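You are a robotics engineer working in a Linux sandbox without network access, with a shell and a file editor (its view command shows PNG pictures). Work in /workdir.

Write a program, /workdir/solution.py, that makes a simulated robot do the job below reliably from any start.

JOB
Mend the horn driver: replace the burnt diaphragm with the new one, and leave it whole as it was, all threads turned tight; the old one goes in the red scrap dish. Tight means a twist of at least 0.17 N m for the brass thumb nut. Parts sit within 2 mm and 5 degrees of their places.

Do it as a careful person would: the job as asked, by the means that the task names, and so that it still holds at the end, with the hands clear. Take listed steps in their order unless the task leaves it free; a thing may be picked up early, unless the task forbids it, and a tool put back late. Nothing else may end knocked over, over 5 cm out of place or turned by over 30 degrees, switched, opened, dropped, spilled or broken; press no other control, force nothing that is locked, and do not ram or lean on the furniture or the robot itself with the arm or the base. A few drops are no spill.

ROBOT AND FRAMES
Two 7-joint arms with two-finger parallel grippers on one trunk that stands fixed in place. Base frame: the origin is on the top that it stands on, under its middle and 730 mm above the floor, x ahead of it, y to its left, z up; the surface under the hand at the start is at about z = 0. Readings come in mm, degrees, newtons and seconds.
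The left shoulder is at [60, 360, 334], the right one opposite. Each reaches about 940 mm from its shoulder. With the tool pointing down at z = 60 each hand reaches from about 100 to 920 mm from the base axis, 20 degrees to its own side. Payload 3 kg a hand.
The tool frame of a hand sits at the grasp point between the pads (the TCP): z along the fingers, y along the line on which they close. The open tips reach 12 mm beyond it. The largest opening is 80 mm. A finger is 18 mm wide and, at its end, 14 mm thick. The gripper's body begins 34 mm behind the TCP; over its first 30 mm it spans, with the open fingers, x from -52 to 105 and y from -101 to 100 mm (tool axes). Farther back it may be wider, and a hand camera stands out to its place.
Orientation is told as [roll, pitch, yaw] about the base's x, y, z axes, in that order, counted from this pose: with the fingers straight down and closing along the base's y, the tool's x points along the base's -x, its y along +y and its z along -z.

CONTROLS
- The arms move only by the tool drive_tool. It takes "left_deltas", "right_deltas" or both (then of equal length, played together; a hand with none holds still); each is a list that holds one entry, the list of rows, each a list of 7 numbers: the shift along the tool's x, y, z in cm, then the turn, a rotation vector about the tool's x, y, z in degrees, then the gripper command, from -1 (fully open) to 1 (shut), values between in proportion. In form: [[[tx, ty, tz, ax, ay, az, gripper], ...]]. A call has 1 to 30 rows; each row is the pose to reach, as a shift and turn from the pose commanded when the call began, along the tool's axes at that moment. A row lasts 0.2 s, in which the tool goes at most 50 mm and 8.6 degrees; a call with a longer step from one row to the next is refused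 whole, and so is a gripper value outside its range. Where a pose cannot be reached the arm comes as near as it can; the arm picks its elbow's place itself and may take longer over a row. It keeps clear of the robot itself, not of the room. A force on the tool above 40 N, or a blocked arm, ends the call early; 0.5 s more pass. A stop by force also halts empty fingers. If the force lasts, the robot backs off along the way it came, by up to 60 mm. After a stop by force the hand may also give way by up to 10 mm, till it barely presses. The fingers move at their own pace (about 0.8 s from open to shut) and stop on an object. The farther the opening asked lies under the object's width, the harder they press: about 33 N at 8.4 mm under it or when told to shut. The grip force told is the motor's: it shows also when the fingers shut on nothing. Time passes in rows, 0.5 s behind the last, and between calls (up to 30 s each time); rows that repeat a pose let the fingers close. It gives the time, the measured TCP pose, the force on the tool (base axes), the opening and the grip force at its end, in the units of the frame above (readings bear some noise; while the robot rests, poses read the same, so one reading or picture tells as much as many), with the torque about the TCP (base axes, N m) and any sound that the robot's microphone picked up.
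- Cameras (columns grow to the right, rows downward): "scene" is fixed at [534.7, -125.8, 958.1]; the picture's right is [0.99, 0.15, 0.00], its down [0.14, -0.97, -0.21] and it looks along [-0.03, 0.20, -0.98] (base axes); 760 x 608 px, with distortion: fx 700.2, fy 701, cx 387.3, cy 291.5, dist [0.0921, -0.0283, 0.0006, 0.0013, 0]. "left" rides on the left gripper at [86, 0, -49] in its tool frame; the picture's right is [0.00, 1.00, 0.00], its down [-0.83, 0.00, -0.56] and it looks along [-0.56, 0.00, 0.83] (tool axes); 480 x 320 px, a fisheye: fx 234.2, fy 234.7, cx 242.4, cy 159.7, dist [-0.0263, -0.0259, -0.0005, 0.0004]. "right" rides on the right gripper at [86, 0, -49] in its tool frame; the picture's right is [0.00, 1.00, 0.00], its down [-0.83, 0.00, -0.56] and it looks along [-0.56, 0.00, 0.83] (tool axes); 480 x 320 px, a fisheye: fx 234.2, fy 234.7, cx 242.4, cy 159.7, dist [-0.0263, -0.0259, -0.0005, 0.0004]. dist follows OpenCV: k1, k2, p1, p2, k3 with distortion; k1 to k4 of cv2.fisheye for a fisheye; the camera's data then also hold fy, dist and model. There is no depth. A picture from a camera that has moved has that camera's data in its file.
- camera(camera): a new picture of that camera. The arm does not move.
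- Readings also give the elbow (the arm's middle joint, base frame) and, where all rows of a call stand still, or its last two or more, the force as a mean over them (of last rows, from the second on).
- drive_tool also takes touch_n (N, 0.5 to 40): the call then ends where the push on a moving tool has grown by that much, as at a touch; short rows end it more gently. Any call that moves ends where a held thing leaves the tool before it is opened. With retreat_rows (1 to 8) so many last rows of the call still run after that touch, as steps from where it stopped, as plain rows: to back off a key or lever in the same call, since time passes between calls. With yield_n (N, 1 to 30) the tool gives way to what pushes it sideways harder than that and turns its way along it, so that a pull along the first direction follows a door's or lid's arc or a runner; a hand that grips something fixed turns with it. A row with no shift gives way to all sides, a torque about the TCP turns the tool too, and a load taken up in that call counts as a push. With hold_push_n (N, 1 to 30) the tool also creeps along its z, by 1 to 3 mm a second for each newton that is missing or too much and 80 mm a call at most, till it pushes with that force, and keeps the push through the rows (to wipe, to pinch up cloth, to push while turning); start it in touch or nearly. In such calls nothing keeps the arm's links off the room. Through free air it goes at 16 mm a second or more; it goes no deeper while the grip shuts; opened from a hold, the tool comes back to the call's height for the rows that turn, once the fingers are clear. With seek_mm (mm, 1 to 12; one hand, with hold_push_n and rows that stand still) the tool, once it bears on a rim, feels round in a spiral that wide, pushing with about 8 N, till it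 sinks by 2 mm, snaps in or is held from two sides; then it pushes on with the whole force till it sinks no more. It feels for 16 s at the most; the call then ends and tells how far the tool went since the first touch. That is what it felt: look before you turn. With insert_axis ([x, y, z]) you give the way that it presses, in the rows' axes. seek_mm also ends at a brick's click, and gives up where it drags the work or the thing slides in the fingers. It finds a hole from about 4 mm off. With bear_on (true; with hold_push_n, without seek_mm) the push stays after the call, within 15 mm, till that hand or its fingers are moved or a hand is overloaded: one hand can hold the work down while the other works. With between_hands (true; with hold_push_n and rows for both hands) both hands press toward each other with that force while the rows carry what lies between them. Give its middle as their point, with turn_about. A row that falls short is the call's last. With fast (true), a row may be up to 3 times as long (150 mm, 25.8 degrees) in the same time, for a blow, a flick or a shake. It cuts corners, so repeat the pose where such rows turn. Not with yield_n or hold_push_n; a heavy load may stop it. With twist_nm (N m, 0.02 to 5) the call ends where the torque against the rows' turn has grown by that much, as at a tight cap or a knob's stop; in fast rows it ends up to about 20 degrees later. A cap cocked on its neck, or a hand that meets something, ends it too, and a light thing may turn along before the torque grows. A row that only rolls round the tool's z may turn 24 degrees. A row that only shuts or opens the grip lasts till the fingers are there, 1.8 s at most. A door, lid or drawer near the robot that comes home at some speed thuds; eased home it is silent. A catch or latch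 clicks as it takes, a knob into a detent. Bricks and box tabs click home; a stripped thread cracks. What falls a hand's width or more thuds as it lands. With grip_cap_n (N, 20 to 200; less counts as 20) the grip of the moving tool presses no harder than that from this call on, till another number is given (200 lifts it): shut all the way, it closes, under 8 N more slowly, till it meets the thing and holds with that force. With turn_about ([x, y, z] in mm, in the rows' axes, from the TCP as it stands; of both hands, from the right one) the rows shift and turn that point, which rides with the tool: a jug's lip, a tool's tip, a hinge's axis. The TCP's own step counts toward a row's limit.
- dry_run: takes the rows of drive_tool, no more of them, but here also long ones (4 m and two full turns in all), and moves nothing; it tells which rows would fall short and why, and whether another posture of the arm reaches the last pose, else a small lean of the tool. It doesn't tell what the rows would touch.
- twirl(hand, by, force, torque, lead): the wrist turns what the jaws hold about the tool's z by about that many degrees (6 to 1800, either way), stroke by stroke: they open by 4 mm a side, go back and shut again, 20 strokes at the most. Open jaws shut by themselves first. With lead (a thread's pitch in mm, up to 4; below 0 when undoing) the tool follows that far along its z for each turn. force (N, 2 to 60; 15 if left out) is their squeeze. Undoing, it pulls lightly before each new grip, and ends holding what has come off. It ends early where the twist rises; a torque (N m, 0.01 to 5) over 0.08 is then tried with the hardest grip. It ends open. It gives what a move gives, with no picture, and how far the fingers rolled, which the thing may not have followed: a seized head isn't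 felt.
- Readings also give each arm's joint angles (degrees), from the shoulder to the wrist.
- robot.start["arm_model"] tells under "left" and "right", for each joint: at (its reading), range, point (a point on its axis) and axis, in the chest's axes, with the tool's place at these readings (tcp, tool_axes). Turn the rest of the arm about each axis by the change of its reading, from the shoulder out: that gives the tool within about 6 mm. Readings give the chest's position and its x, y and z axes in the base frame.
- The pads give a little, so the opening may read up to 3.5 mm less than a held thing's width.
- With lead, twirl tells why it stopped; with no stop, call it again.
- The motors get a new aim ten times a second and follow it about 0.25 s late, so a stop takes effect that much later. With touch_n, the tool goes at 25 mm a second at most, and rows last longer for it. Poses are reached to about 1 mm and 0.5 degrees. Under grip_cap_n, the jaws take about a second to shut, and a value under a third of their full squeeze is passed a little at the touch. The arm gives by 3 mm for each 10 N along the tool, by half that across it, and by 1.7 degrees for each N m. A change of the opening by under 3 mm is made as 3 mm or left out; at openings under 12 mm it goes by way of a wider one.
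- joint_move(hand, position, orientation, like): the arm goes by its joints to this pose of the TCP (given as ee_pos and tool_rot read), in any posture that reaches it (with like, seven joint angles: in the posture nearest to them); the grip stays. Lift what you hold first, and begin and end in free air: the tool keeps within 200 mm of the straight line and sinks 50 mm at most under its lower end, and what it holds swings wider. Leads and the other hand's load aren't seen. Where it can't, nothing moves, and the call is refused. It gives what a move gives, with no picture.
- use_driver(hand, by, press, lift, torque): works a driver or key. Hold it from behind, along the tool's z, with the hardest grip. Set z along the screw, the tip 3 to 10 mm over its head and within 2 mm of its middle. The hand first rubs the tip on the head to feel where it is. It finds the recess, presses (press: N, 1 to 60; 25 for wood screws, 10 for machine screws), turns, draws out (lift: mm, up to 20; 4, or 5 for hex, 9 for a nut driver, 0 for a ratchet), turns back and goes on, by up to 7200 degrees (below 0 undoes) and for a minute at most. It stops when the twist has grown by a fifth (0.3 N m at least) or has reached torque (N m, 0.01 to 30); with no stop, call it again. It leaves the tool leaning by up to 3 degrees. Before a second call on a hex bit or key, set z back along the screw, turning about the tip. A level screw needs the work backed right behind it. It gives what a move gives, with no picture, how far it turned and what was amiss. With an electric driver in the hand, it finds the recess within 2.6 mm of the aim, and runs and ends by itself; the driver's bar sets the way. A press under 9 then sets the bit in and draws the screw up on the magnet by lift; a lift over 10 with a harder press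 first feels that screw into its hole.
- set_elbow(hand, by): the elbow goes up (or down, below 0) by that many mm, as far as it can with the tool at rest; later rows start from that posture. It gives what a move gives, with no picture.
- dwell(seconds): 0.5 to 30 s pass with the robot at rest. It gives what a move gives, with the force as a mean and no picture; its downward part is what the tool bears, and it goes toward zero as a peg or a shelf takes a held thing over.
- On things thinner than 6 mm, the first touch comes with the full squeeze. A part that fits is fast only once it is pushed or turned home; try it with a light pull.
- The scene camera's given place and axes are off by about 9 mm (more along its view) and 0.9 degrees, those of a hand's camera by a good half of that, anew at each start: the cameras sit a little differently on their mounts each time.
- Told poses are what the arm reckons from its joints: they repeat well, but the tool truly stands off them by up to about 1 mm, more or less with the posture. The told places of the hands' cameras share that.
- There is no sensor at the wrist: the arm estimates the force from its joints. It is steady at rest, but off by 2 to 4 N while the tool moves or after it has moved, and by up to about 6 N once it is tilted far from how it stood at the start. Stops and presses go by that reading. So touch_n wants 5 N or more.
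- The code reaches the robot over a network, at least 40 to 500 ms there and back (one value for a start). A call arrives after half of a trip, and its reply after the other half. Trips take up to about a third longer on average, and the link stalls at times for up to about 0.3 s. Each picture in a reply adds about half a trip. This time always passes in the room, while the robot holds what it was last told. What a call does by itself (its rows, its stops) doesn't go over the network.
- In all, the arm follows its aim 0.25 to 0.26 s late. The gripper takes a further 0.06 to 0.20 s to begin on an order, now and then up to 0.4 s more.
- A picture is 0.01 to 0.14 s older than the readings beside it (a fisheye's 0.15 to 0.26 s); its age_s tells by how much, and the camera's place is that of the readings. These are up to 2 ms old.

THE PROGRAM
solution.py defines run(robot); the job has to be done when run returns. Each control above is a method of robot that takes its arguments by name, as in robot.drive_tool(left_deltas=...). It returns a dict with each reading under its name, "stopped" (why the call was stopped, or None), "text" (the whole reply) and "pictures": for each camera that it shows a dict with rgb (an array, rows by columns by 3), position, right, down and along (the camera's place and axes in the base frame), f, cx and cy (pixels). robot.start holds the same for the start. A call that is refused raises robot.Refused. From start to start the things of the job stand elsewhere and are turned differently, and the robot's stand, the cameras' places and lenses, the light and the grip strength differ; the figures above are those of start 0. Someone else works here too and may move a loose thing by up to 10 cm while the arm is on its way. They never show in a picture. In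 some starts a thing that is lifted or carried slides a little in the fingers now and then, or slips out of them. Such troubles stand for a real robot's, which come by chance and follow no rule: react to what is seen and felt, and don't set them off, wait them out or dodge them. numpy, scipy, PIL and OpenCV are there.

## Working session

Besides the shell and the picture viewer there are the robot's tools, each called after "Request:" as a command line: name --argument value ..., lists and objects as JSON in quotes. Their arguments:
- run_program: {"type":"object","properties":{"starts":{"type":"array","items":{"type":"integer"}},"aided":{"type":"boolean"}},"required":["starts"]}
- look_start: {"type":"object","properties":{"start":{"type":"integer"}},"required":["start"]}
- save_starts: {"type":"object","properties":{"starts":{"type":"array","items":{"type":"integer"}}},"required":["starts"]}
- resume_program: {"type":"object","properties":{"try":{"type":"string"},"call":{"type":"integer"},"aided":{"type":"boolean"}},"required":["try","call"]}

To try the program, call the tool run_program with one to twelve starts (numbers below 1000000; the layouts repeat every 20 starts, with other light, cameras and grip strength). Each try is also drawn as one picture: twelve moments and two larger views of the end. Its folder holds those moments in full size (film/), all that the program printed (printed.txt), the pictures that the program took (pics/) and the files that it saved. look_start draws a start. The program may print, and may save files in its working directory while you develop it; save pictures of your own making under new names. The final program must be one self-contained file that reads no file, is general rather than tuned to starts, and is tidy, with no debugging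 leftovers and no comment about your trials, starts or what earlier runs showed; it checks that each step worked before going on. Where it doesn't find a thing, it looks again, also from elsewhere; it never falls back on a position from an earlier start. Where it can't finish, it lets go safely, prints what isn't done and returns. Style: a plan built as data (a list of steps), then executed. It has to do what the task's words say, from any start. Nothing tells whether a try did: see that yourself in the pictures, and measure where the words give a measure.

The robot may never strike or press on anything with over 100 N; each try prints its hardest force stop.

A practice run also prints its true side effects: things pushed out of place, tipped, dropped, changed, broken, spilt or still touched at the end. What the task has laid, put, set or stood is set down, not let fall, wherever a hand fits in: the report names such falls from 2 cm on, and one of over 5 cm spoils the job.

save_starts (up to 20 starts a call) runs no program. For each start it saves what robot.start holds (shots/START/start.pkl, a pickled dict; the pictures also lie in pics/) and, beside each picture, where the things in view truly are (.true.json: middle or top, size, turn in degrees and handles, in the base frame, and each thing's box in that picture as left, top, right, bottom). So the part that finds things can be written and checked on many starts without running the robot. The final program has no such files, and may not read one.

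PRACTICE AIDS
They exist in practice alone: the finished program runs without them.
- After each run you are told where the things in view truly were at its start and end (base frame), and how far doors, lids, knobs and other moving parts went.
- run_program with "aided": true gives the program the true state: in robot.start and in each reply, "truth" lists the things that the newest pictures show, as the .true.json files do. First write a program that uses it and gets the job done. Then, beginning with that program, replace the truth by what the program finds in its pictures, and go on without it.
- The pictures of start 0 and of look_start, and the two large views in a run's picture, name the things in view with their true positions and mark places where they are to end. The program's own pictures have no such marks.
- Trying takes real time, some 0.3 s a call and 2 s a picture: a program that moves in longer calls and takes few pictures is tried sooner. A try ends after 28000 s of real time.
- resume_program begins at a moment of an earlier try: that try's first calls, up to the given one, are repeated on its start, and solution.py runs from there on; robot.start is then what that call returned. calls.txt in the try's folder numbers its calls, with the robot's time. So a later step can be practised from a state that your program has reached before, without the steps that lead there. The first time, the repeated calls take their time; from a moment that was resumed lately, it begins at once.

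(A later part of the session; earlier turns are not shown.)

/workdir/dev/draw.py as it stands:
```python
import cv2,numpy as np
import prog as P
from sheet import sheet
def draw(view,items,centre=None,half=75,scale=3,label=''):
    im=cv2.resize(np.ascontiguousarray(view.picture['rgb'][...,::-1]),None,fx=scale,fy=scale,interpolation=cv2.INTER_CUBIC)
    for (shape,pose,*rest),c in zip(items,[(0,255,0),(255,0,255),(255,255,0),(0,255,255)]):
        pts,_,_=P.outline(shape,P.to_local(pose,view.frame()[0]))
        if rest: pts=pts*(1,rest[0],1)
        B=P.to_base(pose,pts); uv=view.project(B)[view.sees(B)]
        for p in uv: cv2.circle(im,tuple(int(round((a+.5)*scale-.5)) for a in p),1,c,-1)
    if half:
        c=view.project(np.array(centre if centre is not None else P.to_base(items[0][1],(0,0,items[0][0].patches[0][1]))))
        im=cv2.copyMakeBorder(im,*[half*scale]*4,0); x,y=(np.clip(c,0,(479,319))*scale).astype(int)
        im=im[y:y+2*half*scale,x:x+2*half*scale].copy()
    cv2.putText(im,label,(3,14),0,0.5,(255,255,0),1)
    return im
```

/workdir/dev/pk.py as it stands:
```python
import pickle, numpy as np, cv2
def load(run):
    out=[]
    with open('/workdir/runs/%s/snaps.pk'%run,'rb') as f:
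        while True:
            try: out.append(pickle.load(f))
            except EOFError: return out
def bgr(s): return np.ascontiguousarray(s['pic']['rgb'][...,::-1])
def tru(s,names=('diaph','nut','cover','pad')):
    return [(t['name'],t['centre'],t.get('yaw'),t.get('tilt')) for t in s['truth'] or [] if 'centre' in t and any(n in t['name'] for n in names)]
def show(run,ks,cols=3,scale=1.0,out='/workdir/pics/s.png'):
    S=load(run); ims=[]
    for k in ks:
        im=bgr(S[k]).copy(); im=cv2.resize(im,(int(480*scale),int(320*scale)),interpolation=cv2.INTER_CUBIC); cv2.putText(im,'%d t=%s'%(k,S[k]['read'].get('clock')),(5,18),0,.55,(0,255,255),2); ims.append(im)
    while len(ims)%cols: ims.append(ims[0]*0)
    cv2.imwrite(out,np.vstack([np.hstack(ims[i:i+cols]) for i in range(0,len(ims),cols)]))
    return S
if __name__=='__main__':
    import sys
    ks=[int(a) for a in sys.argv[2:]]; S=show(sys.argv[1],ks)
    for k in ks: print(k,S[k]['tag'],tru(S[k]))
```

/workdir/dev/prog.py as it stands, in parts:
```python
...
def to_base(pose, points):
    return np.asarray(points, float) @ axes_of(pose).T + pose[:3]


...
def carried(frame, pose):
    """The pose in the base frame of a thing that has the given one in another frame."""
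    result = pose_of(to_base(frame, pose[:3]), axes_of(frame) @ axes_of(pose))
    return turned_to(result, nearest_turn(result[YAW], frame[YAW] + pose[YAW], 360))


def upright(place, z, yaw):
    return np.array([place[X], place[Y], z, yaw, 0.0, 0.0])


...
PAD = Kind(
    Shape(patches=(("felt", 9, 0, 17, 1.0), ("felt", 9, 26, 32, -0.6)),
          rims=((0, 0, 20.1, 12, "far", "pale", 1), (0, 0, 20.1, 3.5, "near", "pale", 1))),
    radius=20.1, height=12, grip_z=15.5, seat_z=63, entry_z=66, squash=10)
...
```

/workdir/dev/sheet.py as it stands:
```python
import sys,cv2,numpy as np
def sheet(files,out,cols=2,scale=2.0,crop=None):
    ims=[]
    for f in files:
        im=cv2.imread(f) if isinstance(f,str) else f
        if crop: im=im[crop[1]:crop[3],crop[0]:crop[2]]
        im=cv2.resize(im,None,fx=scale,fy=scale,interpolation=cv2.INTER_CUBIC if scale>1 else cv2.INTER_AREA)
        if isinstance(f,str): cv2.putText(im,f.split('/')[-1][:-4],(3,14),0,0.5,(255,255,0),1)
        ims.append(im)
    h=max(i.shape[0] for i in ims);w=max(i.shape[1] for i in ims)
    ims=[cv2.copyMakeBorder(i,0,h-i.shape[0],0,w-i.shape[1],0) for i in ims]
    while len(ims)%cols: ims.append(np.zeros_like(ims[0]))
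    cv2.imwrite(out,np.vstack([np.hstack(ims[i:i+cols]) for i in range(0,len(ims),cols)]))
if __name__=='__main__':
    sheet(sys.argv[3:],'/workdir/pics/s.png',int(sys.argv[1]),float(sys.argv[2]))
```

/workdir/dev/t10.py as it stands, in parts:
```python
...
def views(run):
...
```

```bash
cd /workdir; for s in 34 35 36 37 38 39 40 42; do echo "### $s"; grep -E "felt pad" runs/011_start$s/log.txt | cut -c1-190; done
```

```text
### 34
===== park felt pad real 998
    FOUND s=1.00 c=1.00 felt pad [416.3, 6.1, 63.7, 45.0, 0.0, 0.0] | err [0.3, -0.9, 0.7] true [416.0, 7.0, 69.0] yaw 45.0 tilt 0
    REACHED felt pad [416.2, 6.0, 63.7, 45.0, 0.0, 0.0] | err [0.2, -1.0, 0.7] true [416.0, 7.0, 69.0] yaw 45.0 tilt 0
===== seat felt pad real 1483
    FOUND s=0.76 c=0.90 felt pad [353.0, -101.9, 10.6, 45.0, -9.6, -10.0] | err [-0.1, -1.0, 1.4] true [352.0, -100.0, 15.0] yaw 45.0 tilt 0
    REACHED felt pad [352.9, -102.0, 10.6, 45.0, -9.6, -10.0] | err [-0.1, -1.0, 1.4] true [352.0, -100.0, 15.0] yaw 45.0 tilt 0
    FOUND s=0.76 c=0.91 felt pad [352.1, -103.1, 10.8, 45.0, -14.1, -0.5] | err [1.1, -0.6, 1.6] true [351.0, -101.0, 15.0] yaw -12.0 tilt 0
    REACHED felt pad [352.2, -103.0, 10.8, 45.0, -14.1, -0.5] | err [1.1, -0.5, 1.6] true [351.0, -101.0, 15.0] yaw -12.0 tilt 0
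    HELD felt pad [432.9, 23.1, 118.2, 45.5, -14.1, 14.0] | err [-0.7, -0.5, 1.8] true [435.0, 25.0, 122.0] yaw -56.0 tilt 6
    FOUND s=0.90 c=1.00 felt pad [416.1, 5.7, 63.7, 45.0, 0.0, 0.0] | err [0.1, -0.3, 0.7] true [416.0, 6.0, 69.0] yaw -56.0 tilt 0
### 35
===== park felt pad real 1128
    FOUND s=0.98 c=1.00 felt pad [418.6, 7.8, 63.1, 45.3, 0.0, 0.0] | err [0.6, -0.2, 0.1] true [418.0, 8.0, 69.0] yaw 45.0 tilt 0
    REACHED felt pad [418.6, 7.8, 63.1, 45.3, 0.0, 0.0] | err [0.6, -0.2, 0.1] true [418.0, 8.0, 69.0] yaw 45.0 tilt 0
!!!!! Not done: seat new diaphragm, seat felt pad, seat cover, seat near nut, tighten near nut, seat far nut, tighten far nut, inspect burnt diaphragm
### 36
===== park felt pad real 1054
    FOUND s=0.44 c=1.00 felt pad [417.3, 5.9, 63.1, 45.4, 0.0, 0.0] | err [0.3, -1.1, 0.1] true [417.0, 7.0, 69.0] yaw 45.0 tilt 0
    REACHED felt pad [417.2, 5.9, 63.1, 45.4, 0.0, 0.0] | err [0.2, -1.1, 0.1] true [417.0, 7.0, 69.0] yaw 45.0 tilt 0
===== seat felt pad real 1541
    FOUND s=0.86 c=1.00 felt pad [353.6, -103.0, 9.6, 45.4, -9.9, 8.9] | err [0.5, -0.9, 0.5] true [354.0, -101.0, 15.0] yaw 45.0 tilt 0
    REACHED felt pad [353.7, -102.7, 9.6, 45.4, -9.9, 8.9] | err [0.7, -0.7, 0.5] true [354.0, -101.0, 15.0] yaw 45.0 tilt 0
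    HELD felt pad [438.1, 28.1, 115.0, 46.0, -0.2, 0.2] | err [0.2, 0.2, -4.0] true [438.0, 28.0, 125.0] yaw 45.0 tilt 13
    FOUND s=0.56 c=1.00 felt pad [417.9, 4.8, 63.1, 45.4, 0.0, 0.0] | err [-0.1, -1.2, 0.1] true [418.0, 6.0, 69.0] yaw 45.0 tilt 0
### 37
===== park felt pad real 1027
    FOUND s=0.82 c=1.00 felt pad [417.9, 7.3, 63.2, 45.3, 0.0, 0.0] | err [0.9, -0.7, 0.2] true [417.0, 8.0, 69.0] yaw 45.0 tilt 0
    REACHED felt pad [417.4, 7.2, 63.2, 45.3, 0.0, 0.0] | err [0.4, -0.8, 0.2] true [417.0, 8.0, 69.0] yaw 45.0 tilt 0
===== seat felt pad real 1517
    FOUND s=0.62 c=1.00 felt pad [354.4, -97.5, 10.6, 45.3, 16.3, -13.2] | err [0.1, -0.1, 1.2] true [353.0, -99.0, 15.0] yaw 45.0 tilt 0
    REACHED felt pad [354.2, -97.5, 10.6, 45.3, 16.3, -13.2] | err [-0.1, -0.2, 1.2] true [353.0, -99.0, 15.0] yaw 45.0 tilt 0
    FOUND s=0.80 c=1.00 felt pad [349.7, -106.0, 10.3, 45.2, -11.3, -6.9] | err [0.0, -0.8, 1.1] true [349.0, -104.0, 15.0] yaw 35.0 tilt 0
    REACHED felt pad [349.5, -105.9, 10.3, 45.2, -11.3, -6.9] | err [-0.2, -0.8, 1.1] true [349.0, -104.0, 15.0] yaw 35.0 tilt 0
    HELD felt pad [434.4, 24.4, 115.1, 45.5, -14.4, 14.3] | err [-2.1, -2.1, -1.3] true [438.0, 28.0, 122.0] yaw -33.0 tilt 8
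    FOUND s=0.92 c=1.00 felt pad [417.4, 8.3, 63.2, 45.2, 0.0, 0.0] | err [0.4, -0.7, 0.2] true [417.0, 9.0, 69.0] yaw -32.0 tilt 0
### 38
===== park felt pad real 1228
    FOUND s=0.78 c=1.00 felt pad [417.7, 7.0, 62.9, 45.2, 0.0, 0.0] | err [0.7, -0.0, -0.1] true [417.0, 7.0, 69.0] yaw 45.0 tilt 0
    REACHED felt pad [417.4, 7.0, 62.9, 45.2, 0.0, 0.0] | err [0.4, -0.0, -0.1] true [417.0, 7.0, 69.0] yaw 45.0 tilt 0
===== seat felt pad real 1808
    FOUND s=0.82 c=1.00 felt pad [353.2, -100.5, 8.7, 45.2, 7.3, -3.5] | err [-0.1, -0.2, -0.4] true [353.0, -101.0, 15.0] yaw 38.0 tilt 0
    REACHED felt pad [353.3, -100.5, 8.7, 45.2, 7.3, -3.5] | err [-0.1, -0.2, -0.4] true [353.0, -101.0, 15.0] yaw 38.0 tilt 0
    HELD felt pad [439.2, 27.3, 119.4, 45.4, 0.1, -0.0] | err [-1.8, -0.7, -0.6] true [441.0, 28.0, 126.0] yaw 31.0 tilt 8
    FOUND s=0.64 c=1.00 felt pad [419.8, 6.8, 62.9, 45.2, 0.0, 0.0] | err [-0.2, -0.2, -0.1] true [420.0, 7.0, 69.0] yaw 32.0 tilt 0
!!!!! seat felt pad: the felt pad does not sit in its place
    FOUND s=0.76 c=1.00 felt pad [420.0, 6.7, 62.9, 45.2, 0.0, 0.0] | err [0.0, -0.3, -0.1] true [420.0, 7.0, 69.0] yaw 32.0 tilt 0
    REACHED felt pad [419.6, 6.7, 62.9, 45.2, 0.0, 0.0] | err [-0.4, -0.3, -0.1] true [420.0, 7.0, 69.0] yaw 32.0 tilt 0
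!!!!! seat felt pad: the felt pad slipped out of the fingers
    FOUND s=0.64 c=1.00 felt pad [411.5, 20.3, 65.2, 99.5, 0.0, 0.0] | err [0.5, -0.7, -0.8] true [411.0, 21.0, 72.0] yaw 97.0 tilt 0
    REACHED felt pad [411.4, 20.3, 65.2, 99.5, 0.0, 0.0] | err [0.4, -0.7, -0.8] true [411.0, 21.0, 72.0] yaw 97.0 tilt 0
    HELD felt pad [439.3, 27.2, 119.4, 45.2, -0.4, -0.1] | err [0.3, -0.7, -0.6] true [439.0, 28.0, 126.0] yaw 100.0 tilt 0
    FOUND s=0.82 c=1.00 felt pad [419.1, 5.1, 62.9, 45.2, 0.0, 0.0] | err [0.1, -0.9, -0.1] true [419.0, 6.0, 69.0] yaw 100.0 tilt 0
### 39
===== park felt pad real 1113
    FOUND s=0.96 c=1.00 felt pad [416.3, 6.5, 63.3, 45.0, 0.0, 0.0] | err [0.3, -0.5, 0.3] true [416.0, 7.0, 69.0] yaw 45.0 tilt 0
    REACHED felt pad [416.0, 6.5, 63.3, 45.0, 0.0, 0.0] | err [0.0, -0.5, 0.3] true [416.0, 7.0, 69.0] yaw 45.0 tilt 0
!!!!! park felt pad: the fingers did not get hold of the felt pad
    FOUND s=0.92 c=1.00 felt pad [416.3, 6.4, 63.3, 45.0, 0.0, 0.0] | err [0.3, -0.6, 0.3] true [416.0, 7.0, 69.0] yaw 45.0 tilt 0
    REACHED felt pad [416.2, 6.5, 63.3, 45.0, 0.0, 0.0] | err [0.2, -0.5, 0.3] true [416.0, 7.0, 69.0] yaw 45.0 tilt 0
===== seat felt pad real 1692
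    FOUND s=0.70 c=1.00 felt pad [350.9, -101.1, 9.3, 45.0, 0.0, 0.0] | err [-0.1, -0.1, 0.3] true [351.0, -101.0, 15.0] yaw 45.0 tilt 0
    REACHED felt pad [350.6, -101.1, 9.3, 45.0, 0.0, 0.0] | err [-0.4, -0.1, 0.3] true [351.0, -101.0, 15.0] yaw 45.0 tilt 0
    HELD felt pad [437.8, 28.0, 119.6, 45.2, -0.3, -0.0] | err [-0.2, -0.0, 0.6] true [438.0, 28.0, 125.0] yaw 46.0 tilt 0
    FOUND s=0.96 c=1.00 felt pad [415.4, 7.4, 63.3, 45.0, 0.0, 0.0] | err [0.4, -0.6, 0.3] true [415.0, 8.0, 69.0] yaw 46.0 tilt 0
### 40
===== park felt pad real 1060
    FOUND s=0.66 c=1.00 felt pad [417.6, 6.3, 63.3, 45.2, 0.0, 0.0] | err [0.6, -1.7, 0.3] true [417.0, 8.0, 69.0] yaw 45.0 tilt 0
    REACHED felt pad [417.1, 6.6, 63.3, 45.2, 0.0, 0.0] | err [0.1, -1.4, 0.3] true [417.0, 8.0, 69.0] yaw 45.0 tilt 0
===== seat felt pad real 1561
    FOUND s=0.72 c=1.00 felt pad [353.2, -100.4, 9.3, 45.2, 0.0, 0.0] | err [0.2, -0.4, 0.3] true [353.0, -100.0, 15.0] yaw 45.0 tilt 0
    REACHED felt pad [352.9, -100.5, 9.3, 45.2, 0.0, 0.0] | err [-0.1, -0.5, 0.3] true [353.0, -100.0, 15.0] yaw 45.0 tilt 0
    HELD felt pad [439.1, 29.9, 118.9, 45.3, 0.3, 0.0] | err [-0.9, -1.2, -0.1] true [440.0, 31.0, 125.0] yaw 45.0 tilt 0
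    FOUND s=0.72 c=1.00 felt pad [417.3, 7.8, 63.3, 45.1, 0.0, 0.0] | err [-0.7, -1.2, 0.3] true [418.0, 9.0, 69.0] yaw 45.0 tilt 0
### 42
===== park felt pad real 1206
    FOUND s=0.84 c=1.00 felt pad [418.9, 7.6, 63.5, 45.1, 0.0, 0.0] | err [0.9, -0.4, 0.5] true [418.0, 8.0, 69.0] yaw 45.0 tilt 0
    REACHED felt pad [418.4, 7.7, 63.5, 45.1, 0.0, 0.0] | err [0.4, -0.3, 0.5] true [418.0, 8.0, 69.0] yaw 45.0 tilt 0
===== seat felt pad real 1773
    FOUND s=0.78 c=1.00 felt pad [354.1, -99.2, 9.5, 45.1, 0.0, 0.0] | err [1.1, -0.2, 0.5] true [353.0, -99.0, 15.0] yaw 45.0 tilt 0
    REACHED felt pad [353.8, -99.4, 9.5, 45.1, 0.0, 0.0] | err [0.8, -0.4, 0.5] true [353.0, -99.0, 15.0] yaw 45.0 tilt 0
!!!!! seat felt pad: the felt pad is stuck
    FOUND s=0.86 c=1.00 felt pad [353.4, -100.6, 10.2, 45.1, -10.2, 9.1] | err [1.4, -0.5, 1.0] true [353.0, -99.0, 15.0] yaw 45.0 tilt 0
    REACHED felt pad [353.6, -100.5, 10.2, 45.1, -10.2, 9.1] | err [1.5, -0.4, 1.0] true [353.0, -99.0, 15.0] yaw 45.0 tilt 0
    HELD felt pad [440.1, 29.5, 114.7, 45.4, 0.1, -0.3] | err [0.1, 0.5, -3.3] true [440.0, 29.0, 124.0] yaw 45.0 tilt 14
    FOUND s=0.86 c=1.00 felt pad [418.9, 7.7, 63.5, 45.0, 0.0, 0.0] | err [0.9, -0.3, 0.5] true [418.0, 8.0, 69.0] yaw 45.0 tilt 0
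```

```bash
cd /workdir; grep -B4 -A3 "did not get hold" runs/011_start39/log.txt | cut -c1-250; echo; grep -B6 -A3 "is stuck" runs/011_start42/log.txt | cut -c1-330; echo; grep -h "take>jaws" runs/011_*/log.txt | sed -E 's/.*op ([0-9.]+) ([0-9.]+).*/\1\/\2/' | sort -n | tr '\n' ' '; echo; grep -H "STOP" runs/011_start40/log.txt | cut -c1-330 | grep -v "touch"
```

```text
123 t 325.0 park>take>reach_for>settle>move 2  [415.5, 6.4, 79.0] [0.2, 0.0, 44.8] F [-1.0, 0.7, 0.3] T [0.06, -0.29, 0.03] op 56.7 0.0 j [19, 134, 12]  
124 t 326.2 park>take>reach_for>settle>move 2  [416.9, 6.3, 78.7] [0.2, 0.1, 44.8] F [-1.0, 0.6, 0.7] T [-0.04, -0.25, 0.06] op 56.7 0.1 j [19, 134, 12]  
    REACHED felt pad [416.0, 6.5, 63.3, 45.0, 0.0, 0.0] | err [0.0, -0.5, 0.3] true [416.0, 7.0, 69.0] yaw 45.0 tilt 0
125 t 328.9 park>take>jaws 1 {'grip_cap_n': 21.0} [416.6, 6.7, 78.7] [0.2, 0.1, 44.9] F [-0.5, 1.0, 0.7] T [-0.07, -0.25, 0.14] op 30.3 2.6 j [19, 134, 12] STOP stopped in row 1 (right hand): the held thing left the tool; the commanded pose is now th
!!!!! park felt pad: the fingers did not get hold of the felt pad
126 t 330.1 recover>jaws 1  [416.6, 6.8, 78.7] [0.2, 0.1, 44.9] F [-0.4, 1.1, 0.5] T [-0.07, -0.25, 0.15] op 42.0 0.1 j [19, 134, 12]  
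127 t 332.0 recover>rise>move>move 5  [416.7, 6.6, 135.2] [0.2, 0.1, 44.8] F [0.4, 1.8, 0.5] T [-0.12, 0.12, -0.11] op 42.0 0.1 j [23, 135, 8]  
128 t 336.3 park>_find>find>search>views_of>look>travel>move>move 17  [386.7, 14.3, 135.2] [-0.2, 0.0, 165.1] F [-0.8, -0.1, -0.6] T [0.12, -0.16, -0.06] op 79.8 0.0 j [42, 138, -103]  

233 t 558.3 seat>take>reach_for>move>move 6 {'touch_n': 6} [353.8, -100.1, 24.8] [-0.3, -0.2, 45.2] F [-0.2, 1.4, 1.1] T [-0.3, -0.09, -0.05] op 56.0 0.2 j [6, 154, 11]  
234 t 559.5 seat>take>reach_for>settle>move 2  [353.8, -99.3, 24.8] [-0.3, -0.2, 45.2] F [-1.4, 1.0, 1.4] T [-0.3, -0.18, -0.03] op 56.0 0.0 j [6, 154, 11]  
    REACHED felt pad [353.8, -99.4, 9.5, 45.1, 0.0, 0.0] | err [0.8, -0.4, 0.5] true [353.0, -99.0, 15.0] yaw 45.0 tilt 0
235 t 562.1 seat>take>jaws 1 {'grip_cap_n': 21.0} [353.7, -99.4, 24.8] [-0.3, -0.2, 45.2] F [-1.8, 0.6, 3.0] T [-0.31, -0.19, -0.03] op 31.0 16.9 j [6, 154, 11]  
236 t 562.9 seat>take>move>move 4 {'touch_n': 15} [353.9, -99.5, 27.2] [-0.3, -0.3, 45.1] F [-1.6, 0.6, 0.2] T [-0.2, -0.21, -0.07] op 31.0 4.5 j [6, 154, 11] STOP stopped in row 2 (right hand): the held thing left the tool; the commanded pose is now the measured one 
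237 t 564.8 seat>take>move>move 3 {'touch_n': 10} [353.5, -99.6, 26.4] [-0.1, 0.0, 45.2] F [-0.7, -0.8, 4.2] T [-0.17, -0.11, 0.02] op 31.6 11.2 j [7, 154, 10]  
!!!!! seat felt pad: the felt pad is stuck
238 t 566.0 recover>jaws 1  [353.6, -99.3, 25.2] [-0.1, 0.0, 45.2] F [-1.4, 0.2, 1.4] T [-0.1, -0.22, 0.03] op 43.5 0.1 j [6, 154, 11]  
239 t 568.6 recover>rise>move>move 9  [353.5, -99.3, 133.9] [0.0, -0.1, 45.2] F [-0.6, -0.3, 1.3] T [-0.05, -0.14, -0.01] op 43.5 0.0 j [20, 158, -5]  
240 t 572.8 seat>_find>find>search>views_of>look>travel>move>move 17  [325.1, -91.8, 133.5] [0.0, 0.0, 165.1] F [-0.8, 0.7, 0.0] T [-0.11, -0.01, -0.01] op 79.5 0.0 j [15, 160, -122]  

23.7/20.5 23.8/18.5 23.8/18.5 23.8/18.7 23.8/21.9 24.0/19.9 24.0/20.4 24.1/20.1 24.1/20.5 24.1/21.3 24.1/21.5 24.2/21.0 24.2/21.6 24.3/17.5 24.3/18.9 24.3/19.5 24.3/20.3 26.7/25.1 26.7/25.9 30.3/2.6 31.0/16.9 31.4/6.9 31.4/7.4 31.5/6.2 31.6/10.0 31.6/6.5 31.7/8.2 31.7/8.4 31.8/10.7 31.8/10.9 31.8/7.9 32.0/7.1 32.0/8.3 32.2/6.3 32.4/6.5 33.0/10.9 34.2/8.2 35.0/9.1 42.2/18.3 42.3/18.3 42.4/19.3 42.8/20.9 43.2/19.5 43.2/19.9 43.2/21.2 43.2/21.7 43.3/18.3 43.3/19.4 43.4/20.0 43.4/20.2 43.4/21.0 43.4/21.8 43.5/20.6 53.4/20.2 53.5/21.2 53.6/18.0 53.6/19.2 53.6/19.7 53.6/20.1 53.6/20.4 53.6/20.8 53.7/20.6 53.8/18.5 53.8/18.6 53.8/19.0 53.8/20.0 53.9/17.8 54.0/17.6 54.0/20.3 54.1/18.4 54.1/20.1 
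runs/011_start40/log.txt:183 t 414.6 seat>seek 2 {'hold_push_n': 8, 'seek_mm': 4} [416.7, 8.9, 67.6] [-0.1, 0.6, 44.7] F [0.4, -0.4, -0.6] T [-0.09, 0.01, 0.08] op 43.3 19.0 j [18, 133, 13] STOP stopped in row 2 (right hand): the force on the tool passed its limit at 40 N (the readings are from after the stop); the commanded pos
```

```bash
cd /workdir; grep -H "STOP" runs/011_*/log.txt | sed -E 's/runs\/011_start([0-9]+)\/log.txt:([0-9]+) t [0-9.]+ ([^ ]+) .*F (\[[^]]*\]).*STOP (.{0,70}).*/\1 \2 \3 \4 \5/' | grep -v set_down | grep -v "unscrew>move" | cut -c1-170; grep -H SOUND runs/011_*/log.txt | sed -E 's/runs\/011_start([0-9]+)\/log.txt:([0-9]+) t [0-9.]+ ([^ ]+) .*SOUND/\1 \2 \3/' | cut -c1-170
```

```text
32 182 let_go>move [2.8, -2.0, 2.6] stopped in row 14 (right hand): the force on the tool changed by as mu
33 181 let_go>move [-2.8, -1.5, 0.9] stopped in row 20 (right hand): the force on the tool changed by as mu
34 190 seat>move>move [0.1, 1.4, 2.2] stopped in row 11 (right hand): the force on the tool changed by as mu
34 243 seat>move>move [0.4, 0.7, 0.9] stopped in row 9 (right hand): the force on the tool changed by as muc
34 275 seat>move>move [-0.8, 0.0, 2.1] stopped in row 18 (right hand): the force on the tool changed by as mu
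34 308 seat>move>move [0.9, 0.7, 1.7] stopped in row 11 (right hand): the force on the tool changed by as mu
34 418 seat>move>move [-0.4, 1.3, 3.1] stopped in row 11 (right hand): the force on the tool changed by as mu
35 70 park>lay_aside>look_before>look>travel>move>move [-1.3, 1.6, 1.1] stopped in row 5 (right hand): the held thing left the tool; the comma
35 129 park>take>jaws [-0.9, 0.4, 2.1] stopped in row 1 (right hand): the held thing left the tool; the comma
36 70 park>lay_aside>look_before>look>travel>move>move [-1.2, -2.0, 0.7] stopped in row 5 (right hand): the held thing left the tool; the comma
36 199 seat>move>move [0.6, -0.8, 1.8] stopped in row 11 (right hand): the force on the tool changed by as mu
36 266 seat>move>move [0.6, -1.3, 2.6] stopped in row 18 (right hand): the force on the tool changed by as mu
36 299 seat>move>move [-1.7, -1.6, 2.5] stopped in row 7 (right hand): the force on the tool changed by as muc
36 300 seat>seek [0.1, -0.8, 2.9] stopped in row 2 (right hand): it sank and bears again, or is held fro
36 368 seat>move>move [-1.1, -2.3, 1.8] stopped in row 11 (right hand): the force on the tool changed by as mu
37 191 seat>move>move [-2.4, -1.9, 2.0] stopped in row 12 (right hand): the force on the tool changed by as mu
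37 245 seat>move>move [0.3, -2.1, -0.5] stopped in row 11 (right hand): the force on the tool changed by as mu
37 278 seat>move>move [-0.1, -0.4, 2.0] stopped in row 17 (right hand): the force on the tool changed by as mu
37 310 seat>move>move [-0.5, -0.7, 1.2] stopped in row 11 (right hand): the force on the tool changed by as mu
37 374 seat>move>move [-0.1, 0.7, 0.8] stopped in row 10 (right hand): the force on the tool changed by as mu
38 98 park>lay_aside>look_before>look>travel>move>move [0.6, -0.3, 0.1] stopped in row 4 (right hand): the held thing left the tool; the comma
38 213 seat>move>move [1.4, -0.4, -0.4] stopped in row 9 (right hand): the force on the tool changed by as muc
38 214 seat>seek [2.1, -1.0, -0.6] stopped in row 2 (right hand): it sank and bears again, or is held fro
38 243 seat>move>move [0.8, -0.9, 0.4] stopped in row 10 (right hand): the force on the tool changed by as mu
38 269 seat>find_driver>search>views_of>look>travel>move>move [1.0, -0.6, -1.2] stopped in row 9 (right hand): the held thing left the tool; the comma
38 295 seat>move>move [0.9, -0.3, 1.5] stopped in row 10 (right hand): the force on the tool changed by as mu
38 329 seat>move>move [0.3, -0.2, 0.2] stopped in row 19 (right hand): the force on the tool changed by as mu
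38 351 seat>take>rise>move>move [0.8, 0.1, -1.1] stopped in row 8 (right hand): the held thing left the tool; the comma
38 373 seat>move>move [0.5, -0.8, 1.3] stopped in row 11 (right hand): the force on the tool changed by as mu
38 434 seat>move>move [2.7, -0.3, 0.1] stopped in row 11 (right hand): the force on the tool changed by as mu
39 125 park>take>jaws [-0.5, 1.0, 0.7] stopped in row 1 (right hand): the held thing left the tool; the comma
39 139 park>take>jaws [-1.1, 0.5, 1.0] stopped in row 1 (right hand): the held thing left the tool; the comma
39 209 seat>move>move [0.9, 2.0, -1.4] stopped in row 10 (right hand): the force on the tool changed by as mu
39 229 seat>take>jaws [1.0, 2.1, -0.1] stopped in row 1 (right hand): the held thing left the tool; the comma
39 242 seat>move>move [-0.4, 1.8, 0.0] stopped in row 8 (right hand): the force on the tool changed by as muc
39 259 seat>take>reach_for>move>move [0.0, 0.3, 1.2] stopped in row 6 (right hand): the force on the tool changed by as muc
39 274 seat>move>move [0.0, -0.3, 0.4] stopped in row 18 (right hand): the force on the tool changed by as mu
39 306 seat>move>move [1.3, 2.3, -1.2] stopped in row 11 (right hand): the force on the tool changed by as mu
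39 372 seat>move>move [-0.1, 1.3, 0.3] stopped in row 11 (right hand): the force on the tool changed by as mu
40 182 seat>move>move [0.5, -0.7, 0.1] stopped in row 10 (right hand): the force on the tool changed by as mu
40 183 seat>seek [0.4, -0.4, -0.6] stopped in row 2 (right hand): the force on the tool passed its limit 
40 212 seat>move>move [0.5, 1.8, -1.0] stopped in row 8 (right hand): the force on the tool changed by as muc
40 245 seat>move>move [0.0, 2.3, 1.0] stopped in row 18 (right hand): the force on the tool changed by as mu
40 277 seat>move>move [1.6, 1.7, 1.6] stopped in row 11 (right hand): the force on the tool changed by as mu
40 336 seat>move>move [-0.5, 2.8, 0.4] stopped in row 11 (right hand): the force on the tool changed by as mu
42 216 seat>move>move [0.7, 0.8, 2.6] stopped in row 11 (right hand): the force on the tool changed by as mu
42 236 seat>take>move>move [-1.6, 0.6, 0.2] stopped in row 2 (right hand): the held thing left the tool; the comma
42 262 seat>move>move [-0.3, 0.8, 1.5] stopped in row 11 (right hand): the force on the tool changed by as mu
42 294 seat>move>move [-0.6, 1.8, 1.1] stopped in row 16 (right hand): the force on the tool changed by as mu
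42 327 seat>move>move [-0.5, -0.7, 2.8] stopped in row 11 (right hand): the force on the tool changed by as mu
42 392 seat>move>move [0.6, -0.5, 1.3] stopped in row 11 (right hand): the force on the tool changed by as mu
```

```bash
cd /workdir; for s in 34 35 36 37 38 39 40 42; do echo "## $s"; awk '/=====/{p=($0~/felt pad/)} p' runs/011_start$s/log.txt | grep -E "take>jaws|take>move|take>rise|set_down>move|seat>move>move|release>jaws|=====" | sed -E 's/^([0-9]+) t [0-9.]+ ([^ ]+) .*op ([0-9.]+) ([0-9.]+) j [^S]*(STOP)?.*/\3\/\4\5/' | tr '\n' ' ' | sed 's/=====/\n/g' | cut -c1-330; echo; done; grep -h -B1 "26.7 25" runs/011_*/log.txt | cut -c1-200 | head -8
```

```text
## 34

 park felt pad real 998 32.0/7.1 32.0/7.6 32.0/7.4 32.0/7.1STOP 52.0/0.1 28.2/0.0 
 seat felt pad real 1483 35.0/9.1 31.2/7.6 31.2/7.2 31.2/7.7STOP 52.2/0.1 28.2/0.1 31.5/6.2 31.5/6.6 31.5/6.3 31.5/7.1 31.8/6.7STOP 51.8/0.1 28.8/0.0 

## 35

 park felt pad real 1128 31.7/8.2STOP 31.2/9.9 31.2/9.8 31.2/9.9STOP 52.3/0.1 28.3/0.0 

## 36

 park felt pad real 1054 31.8/7.9 31.8/7.9 31.8/9.1 31.8/8.0STOP 51.8/0.1 27.8/0.0 
 seat felt pad real 1541 31.7/8.4 31.7/8.7 31.7/8.4 31.7/8.9 31.7/8.4 51.7/0.0 28.6/0.1 

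## 37

 park felt pad real 1027 32.4/6.5 32.4/6.4 32.4/6.4 32.4/6.4STOP 52.4/0.0 28.4/0.1 
 seat felt pad real 1517 32.0/8.3 31.6/6.8 31.6/6.8 31.6/7.3STOP 52.8/0.2 30.8/0.0 31.6/6.5 31.6/6.7 31.6/6.7 31.6/6.8 31.6/7.0STOP 52.8/0.0 28.4/0.1 

## 38

 park felt pad real 1228 32.2/6.3 32.2/6.3 32.2/6.1 32.2/6.4STOP 52.2/0.0 28.2/0.0 
 seat felt pad real 1808 31.4/7.4 31.4/7.9 31.4/7.8 31.4/7.6 31.4/7.3STOP 52.5/0.1 28.5/0.1 31.4/6.9 31.5/7.2 31.5/7.4 33.0/10.9 31.8/6.4 31.8/6.8 31.8/6.6 31.8/7.1STOP 51.8/0.1 27.8/0.1 

## 39

 park felt pad real 1113 30.3/2.6STOP 26.7/25.1STOP 30.9/8.4 30.9/8.3 30.9/8.4STOP 51.9/0.1 27.9/0.0 
 seat felt pad real 1692 26.7/25.9STOP 30.9/8.4 30.9/9.6 30.9/8.8 30.9/8.6STOP 51.9/0.1 27.9/0.0 

## 40

 park felt pad real 1060 31.8/10.9 31.8/10.7 31.8/10.7 31.8/10.9STOP 51.8/0.0 28.9/0.0 
 seat felt pad real 1561 31.8/10.7 31.8/11.0 31.8/10.4 31.8/10.4 31.8/10.9STOP 51.8/0.0 29.6/0.0 

## 42

 park felt pad real 1206 31.6/10.0 31.6/9.6 31.6/10.2 31.6/10.8STOP 52.5/0.0 28.4/0.1 
 seat felt pad real 1773 31.0/16.9 31.0/4.5STOP 31.6/11.2 34.2/8.2 31.3/9.9 31.3/10.4 31.3/10.5 31.3/10.4STOP 52.2/0.0 28.4/0.0 

    REACHED felt pad [416.2, 6.5, 63.3, 45.0, 0.0, 0.0] | err [0.2, -0.5, 0.3] true [416.0, 7.0, 69.0] yaw 45.0 tilt 0
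139 t 354.9 park>take>jaws 1 {'grip_cap_n': 21.0} [416.1, 7.3, 79.0] [0.1, -0.1, 44.9] F [-1.1, 0.5, 1.0] T [0.06, -0.05, 0.0] op 26.7 25.1 j [17, 134, 11] STOP stopped in row 1 (right hand): the held
--
    REACHED felt pad [350.6, -101.1, 9.3, 45.0, 0.0, 0.0] | err [-0.4, -0.1, 0.3] true [351.0, -101.0, 15.0] yaw 45.0 tilt 0
229 t 543.3 seat>take>jaws 1 {'grip_cap_n': 21.0} [349.9, -101.2, 24.6] [0.1, -0.3, 44.8] F [1.0, 2.1, -0.1] T [-0.05, 0.15, 0.05] op 26.7 25.9 j [8, 154, 16] STOP stopped in row 1 (right hand): the h
```

```bash
cd /workdir/dev; cat > t22.py <<'E'
import pk,t10,numpy as np,sys,cv2
import prog as G
from draw import draw
ims=[]
for n in [34,36,37,39]:
    S,V=t10.views('011_start%d'%n)
    row=[]
    for s in S:
        if s['held'] and s['held'][0]=='felt pad' and 'measure_slide' in s['tag']:
            v=V[s['k']]; v.load=None; p=G.carried(v.hand,s['held'][1]); row.append(draw(v,[],centre=G.to_base(p,(0,0,9)),half=75,scale=2,label='%d %d held'%(n,s['k'])))
    ks=[s['k'] for s in S if 'reach_for' in s['tag'] and 'seat' in s['tag']]
    k=ks[1]
    for kk in (k-2,k-1,k):
        t=[t for t in S[k]['truth'] if 'pad' in t['name']][0]; p=G.upright(t['centre'],t['centre'][2]-6,0)
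        row.append(draw(V[kk],[(G.PAD.shape,p)],half=50,scale=3,label='%d %d'%(n,kk)))
    ims.append(np.hstack(row[:4]))
cv2.imwrite('../pics/s.png',np.vstack(ims))
E
python3 t22.py
```

```text
(no output)
```

View /workdir/pics/s.png

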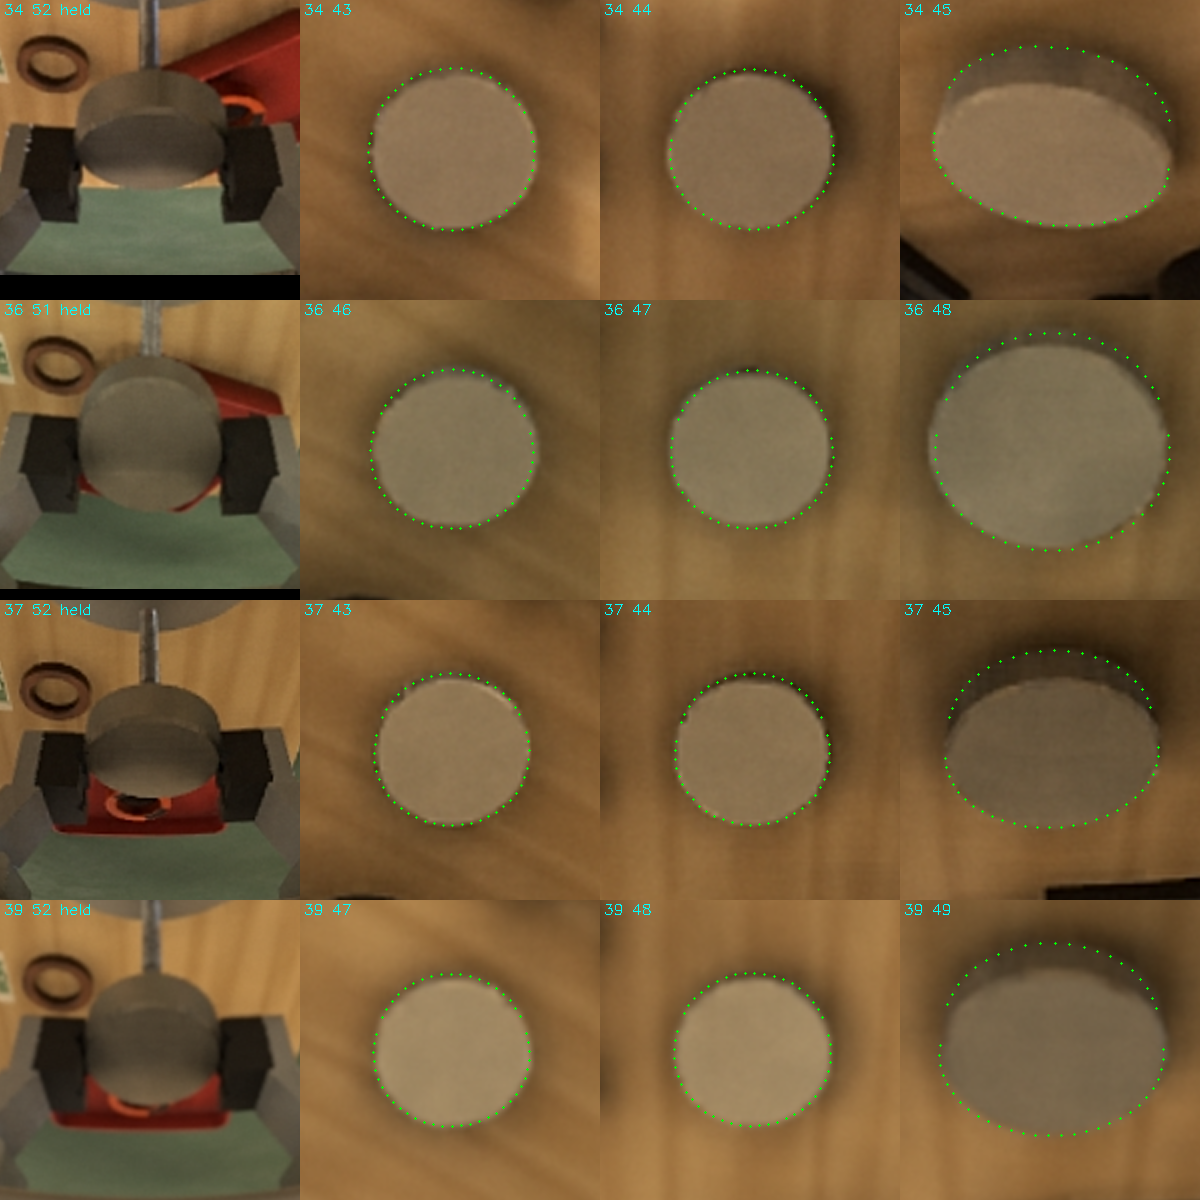

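```bash
cd /workdir; grep -A7 -E "^179 " runs/011_start40/log.txt | cut -c1-420; echo; grep -A5 -E "^213 " runs/011_start38/log.txt | cut -c1-520;  echo; grep -h -E "DRIVER" runs/011_start3[468]/log.txt | cut -c1-150
```

```text
179 t 402.2 seat>travel>move>move 2  [417.4, 7.3, 135.6] [0.4, 0.3, 45.3] F [1.5, 1.4, 1.1] T [-0.19, -0.02, 0.07] op 43.3 18.8 j [23, 135, 7]  
180 t 405.0 seat>travel>move>move 11 {'touch_n': 10} [417.3, 7.5, 86.8] [0.4, 0.3, 45.3] F [0.5, 0.7, 0.8] T [-0.08, -0.04, 0.23] op 43.3 19.6 j [20, 134, 11]  
181 t 407.0 seat>move>move 7 {'touch_n': 6} [417.5, 7.3, 78.5] [0.4, 0.3, 45.3] F [0.0, 0.3, 0.4] T [-0.08, 0.09, 0.07] op 43.3 19.5 j [19, 134, 11]  
182 t 409.6 seat>move>move 13 {'touch_n': 6} [417.4, 7.5, 70.7] [0.4, 0.3, 45.3] F [0.5, -0.7, 0.1] T [-0.02, 0.02, 0.15] op 43.3 19.4 j [18, 134, 12] STOP stopped in row 10 (right hand): the force on the tool changed by as much as was asked; the commanded pose now lies on the row's line, as far along as the tool got 
183 t 414.6 seat>seek 2 {'hold_push_n': 8, 'seek_mm': 4} [416.7, 8.9, 67.6] [-0.1, 0.6, 44.7] F [0.4, -0.4, -0.6] T [-0.09, 0.01, 0.08] op 43.3 19.0 j [18, 133, 13] STOP stopped in row 2 (right hand): the force on the tool passed its limit at 40 N (the readings are from after the stop); the commanded pose is now the measured one 
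184 t 415.8 seat>release>jaws 1  [416.7, 8.9, 67.6] [-0.1, 0.6, 44.7] F [0.3, 0.0, -0.6] T [-0.1, -0.01, 0.07] op 56.2 0.0 j [18, 133, 13]  
185 t 417.3 seat>release>move>move 5  [416.6, 9.2, 91.6] [-0.1, 0.5, 44.7] F [1.9, 1.9, -0.8] T [-0.21, 0.22, -0.03] op 56.2 0.1 j [19, 134, 12]  
186 t 418.7 seat>release>jaws 1 {'grip_cap_n': 21.0} [416.6, 9.3, 91.4] [-0.1, 0.6, 44.7] F [1.9, 2.1, -0.7] T [-0.23, 0.23, -0.03] op 32.6 0.0 j [19, 134, 12]  

213 t 471.8 seat>move>move 13 {'touch_n': 6} [417.2, 6.4, 69.3] [-0.1, 0.3, 45.2] F [1.4, -0.4, -0.4] T [-0.2, 0.17, 0.09] op 42.2 18.5 j [14, 134, 10] STOP stopped in row 9 (right hand): the force on the tool changed by as much as was asked; the commanded pose now lies on the row's line, as far along as the tool got 
214 t 478.1 seat>seek 2 {'hold_push_n': 8, 'seek_mm': 4} [416.7, 5.7, 66.8] [0.0, -0.2, 45.4] F [2.1, -1.0, -0.6] T [0.09, 0.19, 0.11] op 42.1 21.7 j [13, 134, 10] STOP stopped in row 2 (right hand): it sank and bears again, or is held from two sides; the commanded pose is now the measured one 
215 t 479.2 seat>release>jaws 1  [416.6, 5.8, 66.8] [0.0, -0.2, 45.4] F [1.5, -0.6, -0.7] T [0.09, 0.16, 0.1] op 56.2 0.0 j [13, 134, 10]  
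216 t 480.9 seat>release>move>move 5  [417.3, 5.7, 90.9] [0.0, -0.2, 45.4] F [1.3, -0.6, -0.7] T [0.03, 0.26, -0.08] op 56.2 0.1 j [15, 135, 8]  
217 t 482.6 seat>release>jaws 1 {'grip_cap_n': 21.0} [417.3, 5.7, 90.7] [0.0, -0.2, 45.4] F [1.4, -0.4, -0.8] T [0.0, 0.26, -0.07] op 32.2 0.0 j [15, 135, 8]  
218 t 484.0 seat>release>rise>move>move 4  [416.8, 5.6, 135.1] [0.0, -0.2, 45.4] F [0.3, -0.7, -0.2] T [0.13, 0.13, -0.11] op 32.2 0.1 j [17, 135, 6]  

    DRIVER [417.1, 6.8, 0.7, 45.0, 0.0, 0.0] ([417.0, 7.0, 51.0], 45.0) mount [-1.8, -4.8, 0.3, -0.1, -0.1, -0.2]
    DRIVER [416.1, 6.5, 0.7, 45.0, 0.0, 0.0] ([416.0, 7.0, 51.0], 45.0) mount [-1.8, -4.8, 0.3, -0.1, -0.1, -0.2]
    DRIVER [416.3, 6.6, 0.7, 45.1, 0.0, 0.0] ([416.0, 7.0, 51.0], 45.0) mount [-1.8, -4.8, 0.3, -0.1, -0.1, -0.2]
    DRIVER [416.2, 6.6, 0.7, 44.7, 0.0, 0.0] ([416.0, 7.0, 51.0], 45.0) mount [-1.8, -4.8, 0.3, -0.1, -0.1, -0.2]
    DRIVER [416.3, 6.5, 0.7, 44.9, 0.0, 0.0] ([416.0, 7.0, 51.0], 45.0) mount [-1.8, -4.8, 0.3, -0.1, -0.1, -0.2]
    DRIVER [416.5, 6.1, 0.7, 44.0, 0.0, 0.0] ([417.0, 6.0, 51.0], 44.0) mount [-1.8, -4.8, 0.3, -0.1, -0.1, -0.2]
    DRIVER [416.5, 6.2, 0.7, 44.3, 0.0, 0.0] ([417.0, 6.0, 51.0], 44.0) mount [-1.8, -4.8, 0.3, -0.1, -0.1, -0.2]
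    DRIVER [417.5, 6.8, 0.1, 45.2, 0.0, 0.0] ([417.0, 7.0, 51.0], 45.0) mount [0.0, -0.5, -2.3, -0.1, 0.7, -0.6]
    DRIVER [417.7, 6.3, 0.1, 45.0, 0.0, 0.0] ([417.0, 7.0, 51.0], 45.0) mount [0.0, -0.5, -2.3, -0.1, 0.7, -0.6]
    DRIVER [417.7, 6.3, 0.1, 45.5, 0.0, 0.0] ([417.0, 7.0, 51.0], 45.0) mount [0.0, -0.5, -2.3, -0.1, 0.7, -0.6]
    DRIVER [417.8, 6.4, 0.1, 45.3, 0.0, 0.0] ([417.0, 7.0, 51.0], 45.0) mount [0.0, -0.5, -2.3, -0.1, 0.7, -0.6]
    DRIVER [417.8, 6.3, 0.1, 45.3, 0.0, 0.0] ([417.0, 7.0, 51.0], 45.0) mount [0.0, -0.5, -2.3, -0.1, 0.7, -0.6]
    DRIVER [418.1, 4.2, 0.1, 45.2, 0.0, 0.0] ([418.0, 5.0, 51.0], 45.0) mount [0.0, -0.5, -2.3, -0.1, 0.7, -0.6]
    DRIVER [418.0, 4.2, 0.1, 45.2, 0.0, 0.0] ([418.0, 4.0, 51.0], 45.0) mount [0.0, -0.5, -2.3, -0.1, 0.7, -0.6]
    DRIVER [417.6, 7.0, -0.1, 45.0, 0.0, 0.0] ([417.0, 7.0, 51.0], 45.0) mount [-2.2, 2.0, -0.3, 0.0, 0.1, -0.2]
    DRIVER [417.6, 7.2, -0.1, 45.3, 0.0, 0.0] ([417.0, 7.0, 51.0], 45.0) mount [-2.2, 2.0, -0.3, 0.0, 0.1, -0.2]
    DRIVER [418.1, 5.9, -0.1, 45.2, 0.0, 0.0] ([418.0, 6.0, 51.0], 45.0) mount [-2.2, 2.0, -0.3, 0.0, 0.1, -0.2]
    DRIVER [418.4, 5.8, -0.1, 45.1, 0.0, 0.0] ([418.0, 6.0, 51.0], 45.0) mount [-2.2, 2.0, -0.3, 0.0, 0.1, -0.2]
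    DRIVER [418.4, 6.0, -0.1, 45.2, 0.0, 0.0] ([418.0, 6.0, 51.0], 45.0) mount [-2.2, 2.0, -0.3, 0.0, 0.1, -0.2]
    DRIVER [418.3, 6.0, -0.1, 45.3, 0.0, 0.0] ([418.0, 6.0, 51.0], 45.0) mount [-2.2, 2.0, -0.3, 0.0, 0.1, -0.2]
    DRIVER [418.9, 6.0, -0.1, 44.8, 0.0, 0.0] ([419.0, 6.0, 51.0], 45.0) mount [-2.2, 2.0, -0.3, 0.0, 0.1, -0.2]
    DRIVER [419.3, 6.2, -0.1, 44.6, 0.0, 0.0] ([419.0, 6.0, 51.0], 45.0) mount [-2.2, 2.0, -0.3, 0.0, 0.1, -0.2]
```

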